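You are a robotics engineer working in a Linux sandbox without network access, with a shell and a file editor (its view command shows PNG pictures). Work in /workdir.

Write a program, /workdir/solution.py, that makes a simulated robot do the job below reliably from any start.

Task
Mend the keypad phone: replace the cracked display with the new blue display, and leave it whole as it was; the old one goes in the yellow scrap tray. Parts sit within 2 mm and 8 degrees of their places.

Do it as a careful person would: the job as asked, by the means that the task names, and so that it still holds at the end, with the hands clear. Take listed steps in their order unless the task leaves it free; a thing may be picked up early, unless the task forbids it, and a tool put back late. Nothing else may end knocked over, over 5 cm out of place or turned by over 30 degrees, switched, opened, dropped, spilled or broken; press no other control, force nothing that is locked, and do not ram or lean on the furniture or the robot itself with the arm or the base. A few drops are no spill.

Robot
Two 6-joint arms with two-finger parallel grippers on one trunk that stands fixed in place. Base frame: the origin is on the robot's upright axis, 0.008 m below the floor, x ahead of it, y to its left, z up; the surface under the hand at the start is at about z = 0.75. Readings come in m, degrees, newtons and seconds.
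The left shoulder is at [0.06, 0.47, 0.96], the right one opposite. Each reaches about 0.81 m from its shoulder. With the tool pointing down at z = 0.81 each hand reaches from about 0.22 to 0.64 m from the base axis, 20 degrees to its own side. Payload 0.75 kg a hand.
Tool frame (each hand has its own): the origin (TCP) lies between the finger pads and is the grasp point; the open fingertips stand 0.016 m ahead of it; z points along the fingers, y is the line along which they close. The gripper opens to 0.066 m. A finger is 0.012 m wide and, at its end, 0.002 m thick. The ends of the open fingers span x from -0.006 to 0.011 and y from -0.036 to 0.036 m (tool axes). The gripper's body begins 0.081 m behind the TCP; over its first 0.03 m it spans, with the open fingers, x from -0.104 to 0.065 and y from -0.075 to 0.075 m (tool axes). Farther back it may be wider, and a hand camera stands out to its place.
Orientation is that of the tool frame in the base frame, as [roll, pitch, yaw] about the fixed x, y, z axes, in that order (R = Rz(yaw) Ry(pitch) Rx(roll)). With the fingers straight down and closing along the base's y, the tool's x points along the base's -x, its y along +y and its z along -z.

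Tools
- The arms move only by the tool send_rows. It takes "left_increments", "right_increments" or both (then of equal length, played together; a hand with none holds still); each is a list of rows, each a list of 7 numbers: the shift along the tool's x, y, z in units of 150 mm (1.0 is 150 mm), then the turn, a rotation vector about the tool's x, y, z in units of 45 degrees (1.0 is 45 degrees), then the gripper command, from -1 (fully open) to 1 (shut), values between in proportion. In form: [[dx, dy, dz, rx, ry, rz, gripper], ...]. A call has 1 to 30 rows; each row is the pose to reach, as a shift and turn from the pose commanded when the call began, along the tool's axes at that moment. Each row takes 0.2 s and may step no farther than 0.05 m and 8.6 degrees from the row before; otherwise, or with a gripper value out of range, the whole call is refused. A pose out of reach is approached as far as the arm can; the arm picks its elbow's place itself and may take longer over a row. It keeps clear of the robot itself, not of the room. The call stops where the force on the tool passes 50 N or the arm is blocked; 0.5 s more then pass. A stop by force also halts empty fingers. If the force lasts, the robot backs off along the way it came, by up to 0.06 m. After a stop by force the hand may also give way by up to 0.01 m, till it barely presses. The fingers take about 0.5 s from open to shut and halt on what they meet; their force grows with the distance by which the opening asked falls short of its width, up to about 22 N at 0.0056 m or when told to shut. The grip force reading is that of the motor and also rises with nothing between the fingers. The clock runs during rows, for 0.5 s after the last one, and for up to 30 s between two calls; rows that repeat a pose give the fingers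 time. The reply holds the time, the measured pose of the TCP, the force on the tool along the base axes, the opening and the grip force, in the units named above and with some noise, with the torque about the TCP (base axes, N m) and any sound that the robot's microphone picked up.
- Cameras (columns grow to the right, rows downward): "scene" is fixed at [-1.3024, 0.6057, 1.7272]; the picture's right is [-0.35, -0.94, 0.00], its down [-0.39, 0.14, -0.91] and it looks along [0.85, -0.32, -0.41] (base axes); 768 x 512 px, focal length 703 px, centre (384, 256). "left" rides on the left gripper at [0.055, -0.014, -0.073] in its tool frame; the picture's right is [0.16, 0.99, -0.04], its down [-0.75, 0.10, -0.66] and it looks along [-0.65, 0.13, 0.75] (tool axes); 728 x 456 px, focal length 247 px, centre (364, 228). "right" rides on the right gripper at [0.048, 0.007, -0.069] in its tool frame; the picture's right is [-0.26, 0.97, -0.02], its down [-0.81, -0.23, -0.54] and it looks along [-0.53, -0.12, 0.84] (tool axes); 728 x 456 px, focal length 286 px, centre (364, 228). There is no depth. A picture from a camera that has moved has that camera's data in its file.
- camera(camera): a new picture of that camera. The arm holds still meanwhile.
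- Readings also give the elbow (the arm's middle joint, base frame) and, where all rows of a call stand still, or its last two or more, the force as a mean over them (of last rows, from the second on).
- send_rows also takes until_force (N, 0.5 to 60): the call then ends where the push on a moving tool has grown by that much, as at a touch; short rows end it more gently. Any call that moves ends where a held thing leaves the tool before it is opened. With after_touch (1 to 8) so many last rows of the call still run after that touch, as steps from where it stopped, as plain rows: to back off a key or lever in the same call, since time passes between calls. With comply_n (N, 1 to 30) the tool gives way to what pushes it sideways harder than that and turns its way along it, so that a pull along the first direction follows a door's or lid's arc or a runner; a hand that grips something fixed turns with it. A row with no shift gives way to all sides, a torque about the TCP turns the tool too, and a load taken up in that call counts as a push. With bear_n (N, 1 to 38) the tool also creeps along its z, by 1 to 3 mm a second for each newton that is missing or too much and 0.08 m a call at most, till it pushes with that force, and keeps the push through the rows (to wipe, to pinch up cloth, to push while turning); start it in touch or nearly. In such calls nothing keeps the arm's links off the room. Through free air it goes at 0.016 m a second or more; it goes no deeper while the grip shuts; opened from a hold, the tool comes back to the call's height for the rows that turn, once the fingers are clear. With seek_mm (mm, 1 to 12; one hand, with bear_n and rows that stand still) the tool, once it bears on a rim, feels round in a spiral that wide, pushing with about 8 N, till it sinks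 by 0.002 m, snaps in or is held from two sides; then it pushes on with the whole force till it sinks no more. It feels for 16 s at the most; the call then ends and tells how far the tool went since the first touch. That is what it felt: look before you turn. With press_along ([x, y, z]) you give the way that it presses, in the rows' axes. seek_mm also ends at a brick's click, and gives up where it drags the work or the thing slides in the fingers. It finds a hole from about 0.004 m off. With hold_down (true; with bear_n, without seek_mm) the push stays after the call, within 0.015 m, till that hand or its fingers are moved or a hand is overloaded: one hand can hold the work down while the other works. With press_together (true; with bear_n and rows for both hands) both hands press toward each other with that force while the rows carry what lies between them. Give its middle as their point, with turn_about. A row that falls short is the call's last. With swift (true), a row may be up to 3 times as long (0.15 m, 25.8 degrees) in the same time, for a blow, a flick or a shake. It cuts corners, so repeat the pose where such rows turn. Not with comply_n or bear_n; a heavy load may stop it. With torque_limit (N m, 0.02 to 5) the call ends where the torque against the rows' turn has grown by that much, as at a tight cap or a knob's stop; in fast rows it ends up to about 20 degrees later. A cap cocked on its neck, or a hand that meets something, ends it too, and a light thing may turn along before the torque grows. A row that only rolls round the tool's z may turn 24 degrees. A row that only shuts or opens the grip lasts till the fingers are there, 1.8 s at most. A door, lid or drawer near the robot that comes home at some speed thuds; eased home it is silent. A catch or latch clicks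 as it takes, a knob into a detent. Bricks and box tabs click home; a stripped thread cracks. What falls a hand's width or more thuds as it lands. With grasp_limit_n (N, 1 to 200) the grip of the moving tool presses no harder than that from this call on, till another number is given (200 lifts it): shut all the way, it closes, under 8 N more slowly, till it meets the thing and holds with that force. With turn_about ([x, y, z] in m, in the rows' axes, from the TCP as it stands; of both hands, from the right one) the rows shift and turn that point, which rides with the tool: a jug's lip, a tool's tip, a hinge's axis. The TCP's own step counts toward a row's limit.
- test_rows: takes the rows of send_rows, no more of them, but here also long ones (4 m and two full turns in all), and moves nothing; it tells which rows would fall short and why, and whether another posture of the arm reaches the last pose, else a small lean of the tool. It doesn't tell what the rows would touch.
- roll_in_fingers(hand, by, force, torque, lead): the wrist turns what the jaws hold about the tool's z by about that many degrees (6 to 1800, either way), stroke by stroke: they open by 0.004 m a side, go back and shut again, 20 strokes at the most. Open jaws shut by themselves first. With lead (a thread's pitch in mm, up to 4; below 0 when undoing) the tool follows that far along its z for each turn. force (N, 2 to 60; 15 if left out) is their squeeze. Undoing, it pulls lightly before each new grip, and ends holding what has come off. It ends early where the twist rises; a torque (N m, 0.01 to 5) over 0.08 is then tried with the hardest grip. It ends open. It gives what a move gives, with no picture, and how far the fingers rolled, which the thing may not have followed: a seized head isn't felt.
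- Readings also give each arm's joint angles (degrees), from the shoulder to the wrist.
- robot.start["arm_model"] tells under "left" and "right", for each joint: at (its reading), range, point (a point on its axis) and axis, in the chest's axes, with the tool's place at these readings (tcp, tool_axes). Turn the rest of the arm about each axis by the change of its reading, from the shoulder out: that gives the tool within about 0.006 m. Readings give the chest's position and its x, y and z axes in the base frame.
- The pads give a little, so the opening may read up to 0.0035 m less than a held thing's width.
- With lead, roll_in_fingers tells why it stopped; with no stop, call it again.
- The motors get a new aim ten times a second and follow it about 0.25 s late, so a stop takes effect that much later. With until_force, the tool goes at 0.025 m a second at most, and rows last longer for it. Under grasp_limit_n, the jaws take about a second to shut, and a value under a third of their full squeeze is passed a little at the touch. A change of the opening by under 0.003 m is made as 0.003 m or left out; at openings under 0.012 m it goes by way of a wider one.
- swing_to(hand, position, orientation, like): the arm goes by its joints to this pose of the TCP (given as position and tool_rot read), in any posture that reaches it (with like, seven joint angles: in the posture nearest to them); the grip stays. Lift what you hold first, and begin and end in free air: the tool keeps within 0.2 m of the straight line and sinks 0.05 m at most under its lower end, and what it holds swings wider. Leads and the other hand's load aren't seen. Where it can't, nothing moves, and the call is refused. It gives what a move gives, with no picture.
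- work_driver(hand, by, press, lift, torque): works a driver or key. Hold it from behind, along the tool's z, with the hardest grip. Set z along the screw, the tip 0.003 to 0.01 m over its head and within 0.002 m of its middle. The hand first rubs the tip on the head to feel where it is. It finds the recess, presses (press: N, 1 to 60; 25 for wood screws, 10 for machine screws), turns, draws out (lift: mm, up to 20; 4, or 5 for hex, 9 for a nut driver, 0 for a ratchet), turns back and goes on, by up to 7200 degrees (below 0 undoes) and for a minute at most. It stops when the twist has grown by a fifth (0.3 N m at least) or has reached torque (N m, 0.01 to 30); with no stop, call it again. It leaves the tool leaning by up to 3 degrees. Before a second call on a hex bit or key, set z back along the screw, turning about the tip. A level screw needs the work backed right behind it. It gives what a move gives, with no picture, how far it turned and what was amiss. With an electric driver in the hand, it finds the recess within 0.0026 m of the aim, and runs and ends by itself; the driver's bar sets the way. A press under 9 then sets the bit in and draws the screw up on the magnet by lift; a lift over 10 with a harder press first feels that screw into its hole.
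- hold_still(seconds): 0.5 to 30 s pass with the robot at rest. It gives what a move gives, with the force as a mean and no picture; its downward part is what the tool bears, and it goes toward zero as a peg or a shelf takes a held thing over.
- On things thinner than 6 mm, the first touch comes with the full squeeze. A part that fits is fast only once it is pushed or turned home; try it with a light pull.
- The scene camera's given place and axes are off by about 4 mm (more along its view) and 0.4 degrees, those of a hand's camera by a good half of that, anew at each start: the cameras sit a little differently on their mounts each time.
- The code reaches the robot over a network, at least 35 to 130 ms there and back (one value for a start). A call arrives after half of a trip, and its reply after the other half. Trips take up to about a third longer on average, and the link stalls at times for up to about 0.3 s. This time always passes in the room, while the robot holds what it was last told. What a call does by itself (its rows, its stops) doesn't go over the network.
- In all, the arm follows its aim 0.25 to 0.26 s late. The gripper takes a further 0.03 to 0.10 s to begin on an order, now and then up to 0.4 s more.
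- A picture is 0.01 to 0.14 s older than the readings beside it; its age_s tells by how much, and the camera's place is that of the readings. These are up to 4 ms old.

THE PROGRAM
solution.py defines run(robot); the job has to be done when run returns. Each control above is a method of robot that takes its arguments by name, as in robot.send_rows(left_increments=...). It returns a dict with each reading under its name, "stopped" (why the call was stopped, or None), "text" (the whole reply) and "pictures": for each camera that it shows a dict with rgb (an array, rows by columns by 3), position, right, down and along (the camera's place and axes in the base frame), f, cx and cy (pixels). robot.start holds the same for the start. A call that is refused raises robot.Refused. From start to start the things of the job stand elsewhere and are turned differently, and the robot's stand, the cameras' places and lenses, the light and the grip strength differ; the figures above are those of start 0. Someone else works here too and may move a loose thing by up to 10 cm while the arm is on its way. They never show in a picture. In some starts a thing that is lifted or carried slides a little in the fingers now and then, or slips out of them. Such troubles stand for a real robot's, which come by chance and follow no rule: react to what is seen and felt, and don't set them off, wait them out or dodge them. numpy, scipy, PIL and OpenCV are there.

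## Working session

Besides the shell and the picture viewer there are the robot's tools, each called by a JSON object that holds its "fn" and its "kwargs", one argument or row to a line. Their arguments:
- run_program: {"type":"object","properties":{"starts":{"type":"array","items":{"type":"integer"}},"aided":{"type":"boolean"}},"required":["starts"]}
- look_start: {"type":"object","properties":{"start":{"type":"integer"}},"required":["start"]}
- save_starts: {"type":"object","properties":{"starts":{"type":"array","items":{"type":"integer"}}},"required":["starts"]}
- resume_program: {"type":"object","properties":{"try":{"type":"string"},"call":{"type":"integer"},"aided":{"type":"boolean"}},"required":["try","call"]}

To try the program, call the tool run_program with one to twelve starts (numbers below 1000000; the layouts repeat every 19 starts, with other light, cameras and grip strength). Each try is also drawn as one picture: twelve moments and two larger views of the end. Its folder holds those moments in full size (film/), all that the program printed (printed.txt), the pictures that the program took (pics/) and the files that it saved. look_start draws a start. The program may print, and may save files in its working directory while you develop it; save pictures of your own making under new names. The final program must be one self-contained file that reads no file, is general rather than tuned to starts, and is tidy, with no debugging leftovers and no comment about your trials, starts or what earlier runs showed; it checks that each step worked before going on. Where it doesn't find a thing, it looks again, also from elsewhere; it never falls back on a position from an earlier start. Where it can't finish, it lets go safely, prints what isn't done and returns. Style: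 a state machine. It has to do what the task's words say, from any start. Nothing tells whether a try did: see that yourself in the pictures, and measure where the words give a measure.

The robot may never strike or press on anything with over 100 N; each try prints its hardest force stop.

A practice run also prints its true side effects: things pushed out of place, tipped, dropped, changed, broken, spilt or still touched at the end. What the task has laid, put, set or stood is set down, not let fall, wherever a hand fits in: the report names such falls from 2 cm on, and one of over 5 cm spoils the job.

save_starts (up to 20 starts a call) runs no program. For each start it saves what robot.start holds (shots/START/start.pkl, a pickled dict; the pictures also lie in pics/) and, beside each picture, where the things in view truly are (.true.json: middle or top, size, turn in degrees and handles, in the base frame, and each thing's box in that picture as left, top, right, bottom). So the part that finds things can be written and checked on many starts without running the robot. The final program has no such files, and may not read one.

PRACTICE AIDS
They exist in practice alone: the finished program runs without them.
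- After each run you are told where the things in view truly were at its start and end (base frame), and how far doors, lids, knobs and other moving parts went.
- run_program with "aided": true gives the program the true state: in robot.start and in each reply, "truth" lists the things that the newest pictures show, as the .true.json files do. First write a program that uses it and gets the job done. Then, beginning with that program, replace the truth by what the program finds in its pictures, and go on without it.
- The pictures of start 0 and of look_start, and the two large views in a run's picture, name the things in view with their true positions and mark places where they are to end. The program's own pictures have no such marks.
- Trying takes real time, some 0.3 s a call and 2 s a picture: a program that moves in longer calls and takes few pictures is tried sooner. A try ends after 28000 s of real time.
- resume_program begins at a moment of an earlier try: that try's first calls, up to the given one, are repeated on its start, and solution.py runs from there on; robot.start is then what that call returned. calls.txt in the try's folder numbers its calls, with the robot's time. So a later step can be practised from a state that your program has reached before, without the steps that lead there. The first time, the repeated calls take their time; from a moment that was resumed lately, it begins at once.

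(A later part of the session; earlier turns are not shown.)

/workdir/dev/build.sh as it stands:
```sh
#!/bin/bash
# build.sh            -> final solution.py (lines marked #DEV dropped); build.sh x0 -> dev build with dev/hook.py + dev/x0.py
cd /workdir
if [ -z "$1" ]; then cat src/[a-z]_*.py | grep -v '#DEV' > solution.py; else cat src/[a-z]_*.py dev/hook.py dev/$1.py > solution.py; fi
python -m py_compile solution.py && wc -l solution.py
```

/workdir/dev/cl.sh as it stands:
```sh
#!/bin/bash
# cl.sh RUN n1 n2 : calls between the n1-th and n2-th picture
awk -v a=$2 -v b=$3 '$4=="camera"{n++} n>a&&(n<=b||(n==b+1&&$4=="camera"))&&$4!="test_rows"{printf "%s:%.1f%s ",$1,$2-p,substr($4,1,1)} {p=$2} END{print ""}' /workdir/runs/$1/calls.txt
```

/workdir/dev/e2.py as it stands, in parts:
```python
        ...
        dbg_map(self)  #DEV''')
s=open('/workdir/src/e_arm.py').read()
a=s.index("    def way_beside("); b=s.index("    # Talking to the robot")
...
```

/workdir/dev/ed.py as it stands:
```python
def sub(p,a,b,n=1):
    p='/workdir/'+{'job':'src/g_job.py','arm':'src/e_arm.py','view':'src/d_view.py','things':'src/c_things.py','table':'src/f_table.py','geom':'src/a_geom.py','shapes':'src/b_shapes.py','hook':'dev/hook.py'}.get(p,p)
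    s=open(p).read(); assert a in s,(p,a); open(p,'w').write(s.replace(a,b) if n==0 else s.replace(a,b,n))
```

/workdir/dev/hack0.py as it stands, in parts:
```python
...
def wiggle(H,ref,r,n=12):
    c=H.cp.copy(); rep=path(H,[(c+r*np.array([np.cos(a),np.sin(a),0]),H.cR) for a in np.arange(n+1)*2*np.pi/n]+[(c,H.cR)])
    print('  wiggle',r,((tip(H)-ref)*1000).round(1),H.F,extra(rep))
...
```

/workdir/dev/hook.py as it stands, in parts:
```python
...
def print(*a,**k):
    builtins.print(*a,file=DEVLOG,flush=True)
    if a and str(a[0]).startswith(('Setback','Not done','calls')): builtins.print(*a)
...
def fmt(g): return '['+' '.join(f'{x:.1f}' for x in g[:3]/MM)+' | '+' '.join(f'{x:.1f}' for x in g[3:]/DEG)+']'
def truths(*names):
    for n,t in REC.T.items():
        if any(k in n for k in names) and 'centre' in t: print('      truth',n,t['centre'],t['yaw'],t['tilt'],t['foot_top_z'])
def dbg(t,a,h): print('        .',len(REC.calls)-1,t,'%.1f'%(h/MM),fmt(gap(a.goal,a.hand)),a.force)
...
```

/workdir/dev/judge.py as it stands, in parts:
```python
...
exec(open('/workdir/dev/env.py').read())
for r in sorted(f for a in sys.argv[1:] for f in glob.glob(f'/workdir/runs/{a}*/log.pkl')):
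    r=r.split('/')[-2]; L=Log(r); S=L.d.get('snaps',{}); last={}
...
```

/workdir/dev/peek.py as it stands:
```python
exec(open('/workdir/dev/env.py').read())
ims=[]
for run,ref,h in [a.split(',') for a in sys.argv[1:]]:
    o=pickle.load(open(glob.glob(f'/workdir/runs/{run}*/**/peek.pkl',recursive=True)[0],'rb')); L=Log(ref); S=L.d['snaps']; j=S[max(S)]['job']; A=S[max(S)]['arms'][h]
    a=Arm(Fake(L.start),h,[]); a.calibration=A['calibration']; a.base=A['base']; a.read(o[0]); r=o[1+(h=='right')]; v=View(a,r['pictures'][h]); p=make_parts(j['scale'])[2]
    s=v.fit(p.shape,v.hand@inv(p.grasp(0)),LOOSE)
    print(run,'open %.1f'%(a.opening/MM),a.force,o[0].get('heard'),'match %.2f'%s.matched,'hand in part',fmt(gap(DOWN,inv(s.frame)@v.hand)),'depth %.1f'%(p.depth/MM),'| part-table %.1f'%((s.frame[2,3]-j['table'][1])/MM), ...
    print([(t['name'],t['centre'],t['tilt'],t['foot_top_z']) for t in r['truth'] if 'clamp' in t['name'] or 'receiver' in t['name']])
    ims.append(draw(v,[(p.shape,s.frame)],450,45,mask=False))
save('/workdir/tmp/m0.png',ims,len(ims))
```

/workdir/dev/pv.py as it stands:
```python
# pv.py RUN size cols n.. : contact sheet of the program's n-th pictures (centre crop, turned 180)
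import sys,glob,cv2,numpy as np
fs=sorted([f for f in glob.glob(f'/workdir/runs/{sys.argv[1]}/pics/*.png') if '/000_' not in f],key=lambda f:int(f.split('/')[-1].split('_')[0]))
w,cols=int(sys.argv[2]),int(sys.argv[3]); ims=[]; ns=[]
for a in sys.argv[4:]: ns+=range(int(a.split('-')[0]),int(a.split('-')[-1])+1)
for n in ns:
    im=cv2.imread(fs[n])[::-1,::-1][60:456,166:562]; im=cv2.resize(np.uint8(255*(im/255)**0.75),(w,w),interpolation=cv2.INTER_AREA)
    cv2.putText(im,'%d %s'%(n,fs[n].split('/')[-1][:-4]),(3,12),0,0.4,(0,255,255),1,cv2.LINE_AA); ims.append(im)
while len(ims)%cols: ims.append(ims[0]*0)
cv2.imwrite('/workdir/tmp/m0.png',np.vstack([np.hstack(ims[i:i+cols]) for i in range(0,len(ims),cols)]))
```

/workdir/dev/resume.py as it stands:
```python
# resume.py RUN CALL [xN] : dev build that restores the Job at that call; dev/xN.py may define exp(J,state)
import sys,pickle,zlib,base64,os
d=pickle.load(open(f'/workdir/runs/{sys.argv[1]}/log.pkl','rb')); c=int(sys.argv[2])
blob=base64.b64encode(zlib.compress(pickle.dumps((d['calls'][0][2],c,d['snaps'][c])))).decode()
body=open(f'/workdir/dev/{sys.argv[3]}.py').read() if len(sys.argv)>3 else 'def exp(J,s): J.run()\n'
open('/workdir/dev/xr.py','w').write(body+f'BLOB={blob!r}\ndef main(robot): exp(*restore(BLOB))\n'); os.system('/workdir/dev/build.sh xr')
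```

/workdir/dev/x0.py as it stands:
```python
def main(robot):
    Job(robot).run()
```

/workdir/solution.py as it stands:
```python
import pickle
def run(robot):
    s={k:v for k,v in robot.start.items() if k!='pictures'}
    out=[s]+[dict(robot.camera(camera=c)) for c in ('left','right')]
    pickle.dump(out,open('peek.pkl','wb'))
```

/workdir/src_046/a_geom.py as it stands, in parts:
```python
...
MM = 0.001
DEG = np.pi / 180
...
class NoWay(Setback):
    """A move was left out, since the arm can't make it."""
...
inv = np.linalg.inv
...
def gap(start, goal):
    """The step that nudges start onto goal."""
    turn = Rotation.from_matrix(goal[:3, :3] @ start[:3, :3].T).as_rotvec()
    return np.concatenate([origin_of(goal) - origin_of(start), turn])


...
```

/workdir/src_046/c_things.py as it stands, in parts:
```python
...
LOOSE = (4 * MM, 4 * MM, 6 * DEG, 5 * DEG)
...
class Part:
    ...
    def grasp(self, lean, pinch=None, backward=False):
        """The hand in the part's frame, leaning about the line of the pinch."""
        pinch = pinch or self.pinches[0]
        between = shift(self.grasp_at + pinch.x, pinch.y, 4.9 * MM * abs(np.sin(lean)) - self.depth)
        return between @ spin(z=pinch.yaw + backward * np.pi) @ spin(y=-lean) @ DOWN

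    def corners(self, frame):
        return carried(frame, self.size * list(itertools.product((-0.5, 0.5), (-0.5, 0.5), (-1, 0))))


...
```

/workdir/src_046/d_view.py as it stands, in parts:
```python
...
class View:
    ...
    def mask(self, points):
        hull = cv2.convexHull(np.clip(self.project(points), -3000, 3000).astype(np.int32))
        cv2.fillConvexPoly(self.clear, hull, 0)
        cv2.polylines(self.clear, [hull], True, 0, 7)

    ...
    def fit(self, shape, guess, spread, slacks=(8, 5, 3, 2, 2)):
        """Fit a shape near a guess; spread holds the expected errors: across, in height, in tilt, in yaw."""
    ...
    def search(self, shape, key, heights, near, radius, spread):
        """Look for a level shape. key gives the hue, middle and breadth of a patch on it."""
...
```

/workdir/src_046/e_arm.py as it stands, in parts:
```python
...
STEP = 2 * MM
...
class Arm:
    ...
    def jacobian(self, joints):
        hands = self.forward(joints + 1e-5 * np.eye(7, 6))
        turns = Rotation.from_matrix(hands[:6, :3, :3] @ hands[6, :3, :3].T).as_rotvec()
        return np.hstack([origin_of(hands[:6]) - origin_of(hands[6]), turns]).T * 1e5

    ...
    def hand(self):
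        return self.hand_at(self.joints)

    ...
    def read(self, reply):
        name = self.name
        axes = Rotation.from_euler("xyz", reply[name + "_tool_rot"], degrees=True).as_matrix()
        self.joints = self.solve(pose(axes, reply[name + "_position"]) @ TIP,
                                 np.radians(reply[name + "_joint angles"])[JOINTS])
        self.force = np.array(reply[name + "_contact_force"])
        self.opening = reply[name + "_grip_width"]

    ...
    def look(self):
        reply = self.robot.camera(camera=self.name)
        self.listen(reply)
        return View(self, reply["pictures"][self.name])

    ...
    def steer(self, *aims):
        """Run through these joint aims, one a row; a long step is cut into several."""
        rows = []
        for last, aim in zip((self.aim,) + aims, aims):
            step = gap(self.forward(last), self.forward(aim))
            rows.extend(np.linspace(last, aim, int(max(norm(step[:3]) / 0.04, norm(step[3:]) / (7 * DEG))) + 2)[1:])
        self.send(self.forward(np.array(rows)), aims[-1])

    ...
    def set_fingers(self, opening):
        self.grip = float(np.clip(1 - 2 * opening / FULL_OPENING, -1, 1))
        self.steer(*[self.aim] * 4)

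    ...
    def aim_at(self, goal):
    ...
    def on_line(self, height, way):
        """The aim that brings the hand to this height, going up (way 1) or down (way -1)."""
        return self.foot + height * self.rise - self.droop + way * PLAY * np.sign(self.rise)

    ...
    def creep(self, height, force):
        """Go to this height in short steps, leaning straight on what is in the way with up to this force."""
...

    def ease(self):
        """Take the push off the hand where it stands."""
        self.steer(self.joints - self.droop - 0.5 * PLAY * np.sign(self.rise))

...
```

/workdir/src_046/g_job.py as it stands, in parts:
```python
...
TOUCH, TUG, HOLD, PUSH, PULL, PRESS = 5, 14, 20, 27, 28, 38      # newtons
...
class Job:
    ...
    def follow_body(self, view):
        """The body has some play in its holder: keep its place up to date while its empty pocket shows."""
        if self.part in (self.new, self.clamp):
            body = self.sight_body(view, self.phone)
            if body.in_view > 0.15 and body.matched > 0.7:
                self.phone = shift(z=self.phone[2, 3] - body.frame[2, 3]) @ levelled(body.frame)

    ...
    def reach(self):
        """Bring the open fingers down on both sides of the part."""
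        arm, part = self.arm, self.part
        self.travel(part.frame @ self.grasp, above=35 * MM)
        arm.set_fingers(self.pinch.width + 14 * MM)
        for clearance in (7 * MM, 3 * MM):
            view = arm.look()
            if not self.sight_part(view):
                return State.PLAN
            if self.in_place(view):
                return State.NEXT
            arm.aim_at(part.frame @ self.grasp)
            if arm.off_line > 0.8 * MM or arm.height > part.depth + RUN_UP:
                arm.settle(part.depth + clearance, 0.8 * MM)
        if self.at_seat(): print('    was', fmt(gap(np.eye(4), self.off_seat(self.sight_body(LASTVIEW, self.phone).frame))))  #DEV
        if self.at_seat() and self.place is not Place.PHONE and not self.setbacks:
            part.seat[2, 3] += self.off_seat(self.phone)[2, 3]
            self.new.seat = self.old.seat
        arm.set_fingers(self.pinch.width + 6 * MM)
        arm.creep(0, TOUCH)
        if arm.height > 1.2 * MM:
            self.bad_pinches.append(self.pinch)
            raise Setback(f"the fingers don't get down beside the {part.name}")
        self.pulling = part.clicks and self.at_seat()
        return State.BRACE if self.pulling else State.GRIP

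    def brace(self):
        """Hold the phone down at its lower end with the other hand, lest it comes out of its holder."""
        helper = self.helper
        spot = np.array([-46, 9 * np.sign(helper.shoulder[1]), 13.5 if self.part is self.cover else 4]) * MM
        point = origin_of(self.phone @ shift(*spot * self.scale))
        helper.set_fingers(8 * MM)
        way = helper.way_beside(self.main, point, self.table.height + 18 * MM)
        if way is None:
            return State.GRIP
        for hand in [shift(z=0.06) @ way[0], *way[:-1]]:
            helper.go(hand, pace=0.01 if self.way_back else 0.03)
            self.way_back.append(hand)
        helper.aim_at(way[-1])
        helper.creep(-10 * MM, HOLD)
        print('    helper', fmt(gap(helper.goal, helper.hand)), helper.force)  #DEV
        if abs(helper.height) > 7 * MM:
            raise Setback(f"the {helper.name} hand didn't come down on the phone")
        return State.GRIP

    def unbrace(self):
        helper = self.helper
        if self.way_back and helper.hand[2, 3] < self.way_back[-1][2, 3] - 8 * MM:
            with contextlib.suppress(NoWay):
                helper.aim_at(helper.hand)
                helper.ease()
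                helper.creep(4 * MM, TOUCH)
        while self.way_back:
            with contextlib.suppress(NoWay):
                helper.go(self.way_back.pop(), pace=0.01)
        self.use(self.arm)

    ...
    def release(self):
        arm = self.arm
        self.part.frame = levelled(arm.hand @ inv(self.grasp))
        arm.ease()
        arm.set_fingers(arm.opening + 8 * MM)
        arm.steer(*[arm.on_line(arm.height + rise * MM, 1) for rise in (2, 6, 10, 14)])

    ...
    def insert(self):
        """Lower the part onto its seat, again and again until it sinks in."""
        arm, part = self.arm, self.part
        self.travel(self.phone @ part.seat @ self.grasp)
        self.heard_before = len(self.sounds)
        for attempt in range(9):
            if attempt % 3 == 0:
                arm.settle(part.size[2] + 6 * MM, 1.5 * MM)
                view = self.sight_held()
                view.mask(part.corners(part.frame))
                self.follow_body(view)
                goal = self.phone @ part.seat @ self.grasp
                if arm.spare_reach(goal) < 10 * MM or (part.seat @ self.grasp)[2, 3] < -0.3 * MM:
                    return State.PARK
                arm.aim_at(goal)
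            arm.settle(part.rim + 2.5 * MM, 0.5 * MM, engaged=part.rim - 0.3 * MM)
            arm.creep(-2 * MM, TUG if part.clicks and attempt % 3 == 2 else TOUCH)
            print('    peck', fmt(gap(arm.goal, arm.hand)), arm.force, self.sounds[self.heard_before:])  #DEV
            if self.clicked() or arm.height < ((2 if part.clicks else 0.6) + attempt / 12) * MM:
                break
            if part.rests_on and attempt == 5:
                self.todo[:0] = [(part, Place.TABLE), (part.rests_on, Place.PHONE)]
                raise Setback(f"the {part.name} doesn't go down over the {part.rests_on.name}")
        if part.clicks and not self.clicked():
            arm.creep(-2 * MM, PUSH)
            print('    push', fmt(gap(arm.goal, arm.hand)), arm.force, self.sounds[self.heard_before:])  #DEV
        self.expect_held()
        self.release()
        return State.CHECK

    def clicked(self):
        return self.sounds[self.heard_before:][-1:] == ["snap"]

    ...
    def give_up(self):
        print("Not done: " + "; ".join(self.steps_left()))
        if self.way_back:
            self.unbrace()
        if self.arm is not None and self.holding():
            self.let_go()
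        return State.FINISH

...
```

```bash
cd /workdir && cat > dev/t63.py <<'EOF'
import re,glob,numpy as np,collections
E=collections.defaultdict(list); n=0
for f in sorted(glob.glob('/workdir/runs/0[345]*/dev.txt')):
    if int(f.split('/')[-2][:3])<35: continue
    st=None; cur=[]; part=''; seat=False; sett=None
    for l in open(f):
        m=re.match(r'#\d+ ([A-Z_]+) (.*)',l)
        if m:
            if st=='REACH' and cur: E['seat' if seat else 'off'].append((max(cur),f[14:27],part,sett,m.group(0)[:5]))
            st,part=m.group(1),m.group(2); cur=[]; seat=False
        if ' was ' in l: seat=True
        if ' take ' in l: sett=False
        if ' settle ' in l: sett=True
        m=re.search(r'creep \S+ \S+ \[(\S+) (\S+) (\S+) \|',l)
        if m and st=='REACH' and 1.5<float(m.group(3))<7: cur.append(np.hypot(float(m.group(1)),float(m.group(2))))
        m=re.search(r'(peck|push) \[(\S+) (\S+) (\S+) \|',l)
        if m and ('clamp' in part or 'cover' in part):
            n+=m.group(1)=='peck'
            if float(m.group(4))>1.5: print(f[14:27],part[-5:],l.strip()[:100])
print(n)
for k,v in E.items():
    for s in (True,False): print(k,'settled',s,len([1 for x in v if x[3]==s]),np.percentile([x[0] for x in v if x[3]==s],[50,90,97,100]).round(1))
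    print([(round(x[0],1),)+x[1:] for x in sorted(v)[-4:]])
EOF
python dev/t63.py | cut -c1-330
```

```text
035_start109/ clamp peck [0.8 0.9 3.2 | 0.2 0.2 -0.1] [0.7 0.9 5.8] []
035_start109/ clamp peck [1.1 1.0 3.2 | 0.3 -0.1 0.2] [ 1.4  0.8 12.2] []
035_start110/ clamp peck [0.3 0.5 2.4 | 0.3 0.0 -0.1] [-1.4 -1.3  8.3] []
035_start110/ clamp peck [0.2 0.4 3.1 | 0.3 0.0 0.2] [-0.5  1.2  8.7] []
035_start110/ clamp peck [0.0 0.1 2.8 | 0.2 -0.3 0.2] [-1.3 -1.6  7.1] []
035_start110/ clamp peck [0.2 0.4 2.2 | 0.3 -0.2 0.0] [-1.5 -0.2  5. ] []
035_start110/ clamp peck [1.0 1.2 4.1 | 0.2 -0.5 0.0] [1.4 1.6 7. ] []
035_start110/ clamp peck [1.0 0.9 4.3 | 0.4 -0.2 -0.1] [-1.  -0.1  8. ] []
035_start110/ clamp push [1.5 1.0 3.8 | 0.5 -0.3 -0.0] [ 3.3  2.6 23.2] []
035_start110/ clamp peck [0.7 0.8 4.2 | 0.2 -0.3 -0.2] [-1.8 -1.1  6.4] []
035_start110/ clamp peck [0.1 0.7 2.0 | 0.3 -0.0 0.3] [-2.1 -0.4  8.2] []
035_start110/ clamp peck [1.0 0.8 4.7 | 0.2 -0.4 -0.1] [-0.6  0.1  5.3] []
035_start110/ clamp push [0.4 0.6 2.4 | 0.4 -0.1 -0.2] [-3.1 -1.  22.1] []
037_start101/ clamp peck [0.9 0.7 3.3 | 0.1 0.1 0.1] [-1.   0.9  6.5] []
037_start101/ cover peck [0.5 -0.4 1.9 | 0.0 -0.0 -0.1] [ 0.2  1.4 10.7] []
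037_start101/ cover peck [0.1 0.8 2.0 | 0.0 0.1 0.2] [-0.5  0.4  6.4] []
037_start101/ cover peck [0.6 -0.1 2.0 | 0.1 -0.1 -0.1] [-1.   1.1  9.6] []
037_start101/ cover push [0.8 0.1 1.6 | -0.2 -0.3 0.0] [-2.1  2.1 23. ] []
037_start101/ cover peck [0.7 -0.1 1.8 | 0.3 -0.1 0.1] [-0.9  1.3  7.4] []
037_start101/ cover peck [0.4 0.1 1.9 | -0.0 -0.0 -0.2] [0.1 0.  7. ] []
037_start101/ cover peck [0.5 -0.7 1.6 | -0.2 0.0 -0.2] [-0.4  0.4 10.4] []
037_start101/ cover peck [0.2 -0.0 1.6 | -0.1 0.0 -0.1] [-1.9  1.5  6. ] []
037_start101/ cover peck [0.4 -0.4 1.7 | -0.2 -0.1 0.1] [-1.9  1.   6.6] []
037_start101/ cover peck [0.7 -0.0 1.6 | -0.1 -0.0 0.2] [-1.1  2.4  6. ] []
037_start111/ clamp peck [1.3 -1.1 3.6 | -0.4 -0.3 0.0] [-3.1  2.6  5.8] []
037_start112/ cover peck [-0.0 -0.1 3.3 | -0.0 -0.1 -0.1] [-1.3  1.6  7.6] []
037_start112/ cover peck [0.0 0.1 3.3 | -0.2 -0.0 0.0] [-0.8  0.  10.2] []
037_start112/ cover peck [0.2 0.1 3.0 | 0.1 -0.1 0.0] [-0.9  0.5 11.2] []
037_start112/ cover push [0.2 -0.0 2.2 | -0.3 -0.1 -0.3] [ 0.3 -0.5 22.4] []
037_start114/ clamp peck [1.2 0.6 4.1 | 0.3 -0.1 -0.1] [1.4 1.8 5.2] []
037_start114/ clamp peck [1.0 -0.7 4.2 | 0.3 -0.1 0.1] [0.8 1.  5.5] []
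037_start114/ clamp peck [0.6 1.6 4.2 | 0.5 -0.2 -0.1] [ 1.5  1.9 12. ] []
037_start117/ clamp peck [0.3 1.3 3.2 | 0.3 -0.1 -0.0] [0.3 0.4 5.6] []
039_start113/ clamp peck [0.0 -0.0 1.6 | 0.3 -0.1 -0.0] [-2.9 -3.2  5.1] []
039_start116/ clamp peck [1.6 1.4 5.1 | 0.2 -0.2 -0.0] [2.2 3.3 7. ] []
039_start116/ clamp peck [-0.1 -0.1 5.1 | -0.2 0.0 0.1] [-2.2 -2.9  9.5] []
039_start116/ clamp peck [0.1 0.7 5.0 | -0.1 -0.2 -0.1] [-2.  -3.9  5.4] []
039_start116/ clamp push [1.1 1.3 4.5 | 0.3 -0.2 0.4] [ 3.1  4.5 29.9] []
039_start116/ clamp peck [1.3 1.3 4.9 | 0.4 -0.4 0.2] [1.5 2.8 8.8] []
039_start116/ clamp peck [0.8 1.4 4.9 | 0.4 -0.1 -0.2] [0.  1.1 5.3] []
039_start116/ clamp peck [0.7 1.5 5.2 | 0.3 -0.1 0.0] [0.8 1.6 8.1] []
039_start116/ clamp push [0.6 0.5 5.0 | 0.3 -0.0 0.1] [ 0.9  1.9 34.6] []
039_start116/ clamp peck [0.5 0.1 5.1 | -0.0 -0.2 -0.1] [-1.2 -2.6  6. ] []
039_start116/ clamp peck [1.8 1.3 5.2 | 0.1 -0.2 -0.1] [1.5 1.5 7.6] []
039_start116/ clamp peck [-0.2 -0.0 4.9 | -0.3 -0.1 0.1] [-2.4 -3.1  5.7] []
039_start116/ clamp push [1.3 0.8 5.3 | 0.2 -0.1 0.0] [-0.3  0.  27.7] []
039_start116/ clamp peck [1.5 1.7 5.4 | 0.3 -0.3 -0.2] [0.3 0.8 6.7] []
039_start116/ clamp peck [0.4 1.6 5.7 | 0.2 -0.3 -0.2] [ 0.  -0.2  8.4] []
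039_start116/ clamp peck [1.2 1.7 5.5 | 0.3 -0.3 0.2] [-0.2  2.9  8.2] []
039_start116/ clamp push [1.4 1.2 5.6 | 0.3 -0.2 0.5] [ 2.6  3.3 27.4] []
039_start116/ clamp peck [1.1 2.3 5.2 | 0.2 -0.5 0.2] [1.4 2.5 9.3] []
039_start116/ clamp peck [1.1 1.7 5.3 | 0.1 -0.4 0.1] [-2.1 -1.6 11.2] []
039_start118/ clamp peck [0.7 -1.0 3.8 | -0.2 -0.4 -0.0] [ 1.5 -2.9  8.5] []
039_start118/ clamp peck [0.9 -0.3 4.1 | 0.0 -0.4 -0.1] [ 1.  -1.4  6.1] []
039_start118/ clamp peck [0.0 -0.4 3.7 | -0.1 -0.2 -0.2] [-4.   3.9  6.4] []
039_start120/ clamp peck [0.9 0.2 3.3 | -0.1 0.0 -0.1] [-1.7  1.   5.1] []
040_start125/ clamp peck [2.6 0.3 2.7 | 0.3 -0.4 -0.2] [-4.4 -3.5  8. ] []
040_start127/ clamp peck [-0.2 0.2 1.7 | 0.2 0.1 -0.2] [-4.2 -1.8  5.2] []
040_start131/ clamp peck [0.5 -0.6 3.8 | -0.1 -0.1 -0.1] [ 1.5 -2.1  7.4] []
040_start131/ clamp peck [0.6 -0.6 3.7 | -0.1 -0.2 0.1] [ 0.5 -0.5 11.6] []
040_start131/ clamp peck [1.2 -0.9 3.7 | -0.5 -0.4 -0.2] [ 0.7 -0.8 14.9] []
040_start131/ clamp peck [0.7 -0.5 3.8 | -0.2 -0.1 0.0] [ 0.2 -0.4  7.6] []
040_start131/ clamp peck [0.9 0.0 3.8 | -0.2 -0.1 -0.1] [-2.2  1.6  5. ] []
040_start133/ clamp peck [0.5 1.4 3.7 | 0.2 -0.2 0.0] [-1.1  0.7  6.3] []
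042_start140/ clamp peck [-0.8 -0.3 3.3 | -0.2 0.1 -0.2] [-4.5 -3.6  5. ] []
042_start141/ clamp peck [1.1 1.2 1.6 | 0.3 0.1 -0.0] [ 0.8 -0.2  6.4] []
044_start137/ clamp peck [0.5 0.0 1.6 | -0.3 -0.2 -0.1] [ 1.5 -0.9  9.1] []
044_start139/ cover peck [0.2 -0.1 1.8 | -0.2 0.1 -0.1] [-1.4  0.1  8.5] []
129
seat settled True 90 [1.  1.7 2.5 3. ]
seat settled False 180 [1.3 2.2 2.7 3.3]
[(np.float64(2.9), '035_start108/', 'front cover', False, '#160 '), (np.float64(3.0), '037_start106/', 'front cover', True, '#107 '), (np.float64(3.2), '040_start125/', 'display clamp', False, '#369 '), (np.float64(3.3), '041_start141/', 'front cover', False, '#101 ')]
off settled True 89 [1.  1.9 2.6 2.7]
off settled False 164 [1.2 2.2 2.8 3.9]
[(np.float64(3.3), '035_start106/', 'display clamp', False, '#542 '), (np.float64(3.4), '037_start106/', 'new display', False, '#740 '), (np.float64(3.8), '039_start119/', 'keypad', False, '#400 '), (np.float64(3.9), '040_start126/', 'new display', False, '#735 ')]
```

```bash
cd /workdir/dev && cat > /tmp/e1.py <<'EOF'
exec(open('ed.py').read())
sub('job','arm.set_fingers(self.pinch.width + 6 * MM)','arm.set_fingers(self.pinch.width + (7 if self.bad_pinches else 10.5) * MM)')
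sub('arm','''    def ease(self):''','''    def wiggle(self, radius):
        """Circle round the line with a light push, so that what rests on a rim slides off it."""
        angles = np.arange(0, 360, 45) * DEG
        circle = radius * np.c_[np.cos(angles), np.sin(angles)] @ inv(self.jacobian(self.foot))[:, :2].T
        middle = self.on_line(self.height - STEP, -1)
        self.steer(*middle + circle, middle)
        dbg('wiggle', self, radius)  #DEV

    def ease(self):''')
EOF
python /tmp/e1.py; cat > xs.py <<'EOF'
def exp(J,s):
    a=J.arm; a.read(REC.hold_still(seconds=0.5)); v=a.look(); p=J.clamp
    h=v.fit(p.shape,v.hand@inv(p.grasp(0)),LOOSE); J.grasp=inv(h.frame)@v.hand; p.frame=h.frame; v.mask(p.corners(p.frame)); J.follow_body(v)
    a.aim_at(J.phone@p.seat@J.grasp); a.aim=a.on_line(a.height-2*MM,-1); a.grip=1.0
    def show(t): a.look(); print(t,fmt(gap(a.goal,a.hand)),a.force); truths('clamp','receiver')
    show('start')
    for r in (1.5,2,2.5):
        if a.height>2*MM: a.wiggle(r*MM); a.creep(-2*MM,TOUCH); show('wiggle')
    J.release(); show('released')
EOF
cd .. && python -W ignore dev/resume.py 047_start1002 960 xs
```

```text
1742 solution.py
```

{"fn": "resume_program", "kwargs": {
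  "try": "046_start1002",
  "call": 719,
  "aided": true
}}

```text
start 1002: the program ran to its end; ended at 522 s after 25 calls; force stops 0; side effects: the hand isn't clear of kp display; picture: runs/052_start1002/film.png
truly, at the start (base frame, m): new blue display middle [0.339, -0.243, 0.732], turned 96.0 degrees; white keypad middle [0.337, -0.117, 0.739], turned -95.0 degrees; keypad phone body middle [0.369, -0.12, 0.731], turned -95.0 degrees; steel display clamp middle [0.394, -0.122, 0.738], turned -95.0 degrees; red front cover middle [0.369, -0.12, 0.74], turned -95.0 degrees; cracked display middle [0.392, -0.122, 0.737], turned -95.0 degrees; scrap top [0.405, 0.048, 0.72], turned -83.0 degrees; yellow scrap tray middle [0.405, 0.048, 0.727], turned -83.0 degrees; spare part board middle [0.335, -0.243, 0.722], turned -92.0 degrees; leaflet middle [0.597, -0.133, 0.856], turned -100.0 degrees; brass thumb nut middle [0.331, 0.311, 0.731], turned -95.0 degrees; yellow screen adapter middle [0.409, 0.305, 0.733], turned -95.0 degrees; blue processor board middle [0.49, 0.298, 0.732], turned -95.0 degrees; fixture parts board middle [0.412, 0.343, 0.723], turned -95.0 degrees; brass thumb nut middle [0.337, 0.385, 0.731], turned -95.0 degrees; red power adapter middle [0.415, 0.379, 0.733], turned -95.0 degrees
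truly, at the end (base frame, m): new blue display middle [0.392, -0.122, 0.737], turned -94.0 degrees; gold mesh receiver middle [0.421, -0.123, 0.741], turned -94.0 degrees; keypad phone body middle [0.369, -0.12, 0.731], turned -95.0 degrees; steel display clamp middle [0.394, -0.122, 0.739], turned -94.0 degrees; red front cover middle [0.264, -0.014, 0.72], turned -75.0 degrees; cracked display middle [0.406, 0.051, 0.723], turned -52.0 degrees; scrap top [0.405, 0.048, 0.72], turned -83.0 degrees; spare part board middle [0.335, -0.243, 0.722], turned -92.0 degrees; yellow scrap tray middle [0.405, 0.048, 0.727], turned -83.0 degrees; leaflet middle [0.597, -0.133, 0.856], turned -100.0 degrees; brass thumb nut middle [0.337, 0.385, 0.731], turned -95.0 degrees; brass thumb nut middle [0.331, 0.311, 0.731], turned -95.0 degrees; red power adapter middle [0.415, 0.379, 0.733], turned -95.0 degrees; yellow screen adapter middle [0.409, 0.305, 0.733], turned -95.0 degrees; fixture parts board middle [0.412, 0.343, 0.723], turned -95.0 degrees; green radio board middle [0.496, 0.372, 0.732], turned -95.0 degrees
calls 986 pictures 6 real s 19
```

```bash
cd /workdir && cut -c1-130 runs/052*/dev.txt | head -40; sed -n 28,60p runs/047_start1002/dev.txt | cut -c1-130 | grep -v "creep"; sed -n 50,57p runs/047_start1002/dev.txt | cut -c1-130
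```

```text
    #962 body [0.4 0.1 0.9 | 0.2 -0.2 0.0] view 0.64 match 0.97
start [-0.4 0.6 4.0 | -0.1 0.1 -0.0] [-1.9 -2.5  5.9]
      truth gold mesh receiver [0.421, -0.123, 0.744] -95.0 0 [0.741, 0.746]
      truth steel display clamp [0.394, -0.121, 0.742] -95.0 0 [0.739, 0.745]
        . 965 wiggle 1.5 [0.0 0.8 3.6 | 0.0 -0.0 -0.0] [-1.3 -0.1 10.3]
        . 967 creep 0.0 1.6 [0.1 0.8 3.6 | 0.0 -0.0 -0.0] [-1.  -1.1  9.7]
wiggle [0.1 0.8 3.6 | 0.0 -0.0 -0.0] [-1.  -1.1  9.7]
      truth gold mesh receiver [0.421, -0.123, 0.743] -95.0 0 [0.74, 0.746]
      truth steel display clamp [0.394, -0.121, 0.742] -95.0 0 [0.739, 0.745]
        . 970 wiggle 2.0 [0.9 1.7 3.6 | 0.1 -0.1 -0.0] [0.7 1.  9.9]
        . 972 creep 0.0 1.6 [0.9 1.7 3.6 | 0.1 -0.1 -0.0] [ 1.4  0.4 10.1]
wiggle [0.9 1.7 3.6 | 0.1 -0.1 -0.0] [ 1.4  0.4 10.1]
      truth gold mesh receiver [0.422, -0.122, 0.743] -95.0 0 [0.741, 0.746]
      truth steel display clamp [0.395, -0.12, 0.742] -95.0 0 [0.739, 0.745]
        . 975 wiggle 2.5 [0.9 1.0 3.5 | 0.2 -0.3 0.0] [-2.5 -2.   6.9]
        . 977 creep 0.0 1.5 [1.0 1.1 3.5 | 0.2 -0.3 0.0] [-2.8 -1.3  6.7]
wiggle [1.0 1.1 3.5 | 0.2 -0.3 0.0] [-2.8 -1.3  6.7]
      truth gold mesh receiver [0.422, -0.122, 0.743] -95.0 0 [0.74, 0.746]
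      truth steel display clamp [0.395, -0.12, 0.742] -95.0 0 [0.739, 0.745]
released [-0.8 -2.2 15.3 | -1.4 0.0 0.3] [ 0.8  1.1 -2.5]
      truth gold mesh receiver [0.421, -0.123, 0.741] -94.0 0 [0.738, 0.744]
      truth steel display clamp [0.394, -0.122, 0.739] -94.0 0 [0.737, 0.742]
calls 986 pictures 6 real s 19
#109 BRACE front cover
    brace [-20. -45.  15.] cost 0.09 rank 0 [ 77.  60.  63. -59.  46. 112.]
    room 18.0 18.0 32.0
      test left hand would fall short: row 1 (row 1: the arm would meet the robot's body; short by 0.004 m and 0.0 degrees; anothe
Setback: the left arm can't reach there
#169 RECOVER front cover
        . 156 creep 2.6 -0.7 [2.9 -0.8 1.3 | -0.3 -0.3 -0.1] [-1.4 -0.7  3.1]
        . 158 creep 4.5 -0.7 [2.9 -0.8 1.3 | -0.1 -0.4 -0.2] [-0.7  2.   4.4]
        . 160 creep 7.3 -0.7 [2.9 -1.1 1.3 | 0.1 -0.5 -0.3] [-2.8  6.2  9.9]
        . 162 creep 10.4 -0.7 [2.8 -0.9 1.1 | 0.3 -0.7 -0.4] [-1.3  2.9 12.9]
        . 164 creep 13.5 -0.9 [2.9 -1.2 1.2 | 0.1 -0.7 -0.4] [-0.7  3.  15.9]
        . 166 creep 16.6 -0.8 [2.9 -1.2 1.2 | 0.0 -0.7 -0.4] [-0.4  3.4 18.9]
        . 168 creep 19.7 -0.8 [2.8 -1.5 1.2 | -0.2 -0.6 -0.2] [ 1.7 -2.1 17.7]
      test left hand would fall short: row 1 (row 1: the arm would meet the robot's body; short by 0.004 m and 0.0 degrees; anothe
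```

```bash
cd /workdir/dev && cat > /tmp/e1.py <<'EOF'
exec(open('ed.py').read())
s=open('/workdir/src/e_arm.py').read(); a=s.index('    def wiggle'); b=s.index('    def ease'); open('/workdir/src/e_arm.py','w').write(s[:a]+s[b:])
sub('job','''            if self.clicked() or arm.height < ((2''','''            if not part.clicks or arm.height > 2.8 * MM:
                self.heard_before = len(self.sounds)        # any click was that of the body in its holder
            if self.clicked() or arm.height < ((2''')
sub('job','''        helper.creep(-10 * MM, HOLD)
''','''        with contextlib.suppress(NoWay):
            helper.creep(-10 * MM, HOLD)
''')
EOF
python /tmp/e1.py; cd ..
awk '/INSERT keypad/{g=1} /PLAN front/&&g{exit} g' runs/047_start1000/dev.txt | grep -v "creep\|settle\|truth" | cut -c1-110; grep -h -B4 "askew" runs/0{39,40,42,44}*/dev.txt | grep "check" | cut -c1-90
```

```text
#961 INSERT keypad
    #972 held [-0.3 1.7 -0.0 | -0.8 -1.0 0.2] view 1.00 match 0.90
    peck [0.8 -1.4 1.7 | -0.3 -0.1 -0.0] [-0.6  0.9  6.7] []
    peck [0.6 -1.3 1.7 | -0.5 -0.0 0.1] [-0.2  0.5  6.9] []
    peck [0.2 -1.6 1.6 | -0.5 -0.0 0.2] [ 0.6 -0.3  6.6] []
    #1025 held [-0.2 0.0 -2.0 | 0.3 -0.4 -0.5] view 1.00 match 0.92
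    peck [-0.4 0.3 0.7 | 0.0 -0.1 0.1] [-2.1  2.1  5.6] []
#1041 CHECK keypad
    #1044 check [-0.7 0.5 0.4 | 1.8 -1.0 1.2] view 1.00 match 0.97
Setback: the keypad sits askew
#1044 RECOVER keypad
#1046 PLAN keypad
    left cost 0.4 yaw 0 lean 0 State.INSERT
#1046 REACH keypad
    #1051 take [-0.1 -0.0 0.3 | 0.0 0.2 0.0] view 1.00 match 1.00
#1051 NEXT keypad
    #1308 check [1.0 0.2 3.7 | -7.2 3.9 0.7] view 1.00 match 0.96
```

```bash
cd /workdir && dev/build.sh x0 && cat > dev/sum.py <<'EOF'
# sum.py RUN : per start: end errors against the start (truth), setbacks, rim touches, receiver check
exec(open('/workdir/dev/env.py').read())
for r in sorted(f for a in sys.argv[1:] for f in glob.glob(f'/workdir/runs/{a}*/log.pkl')):
    txt=open(r.replace('log.pkl','dev.txt')).read(); part=''; ev=[]; pk=collections.Counter()
    for l in txt.splitlines():
        m=re.match(r'#(\d+) ([A-Z_]+) (.*)',l)
        if m: part=m.group(3).replace('display','').replace('front','').strip(); at=m.group(1)+' '+m.group(2)
        if l.startswith(('Setback','Not done')): ev.append(f'{at} {part}: '+('SLIP' if 'left the tool' in l else l[9:60]))
        if ' peck ' in l: pk[part]+=1
        if ' check ' in l and part=='receiver': pk['rec']=l.split('check ')[1].split('|')[0]+l[-5:]
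    print(r.split('/')[-2],dict(pk),''.join(x[0] for x in re.findall('heard (pop|snap)',txt)),'; '.join(ev))
EOF
```

```text
1728 solution.py
```

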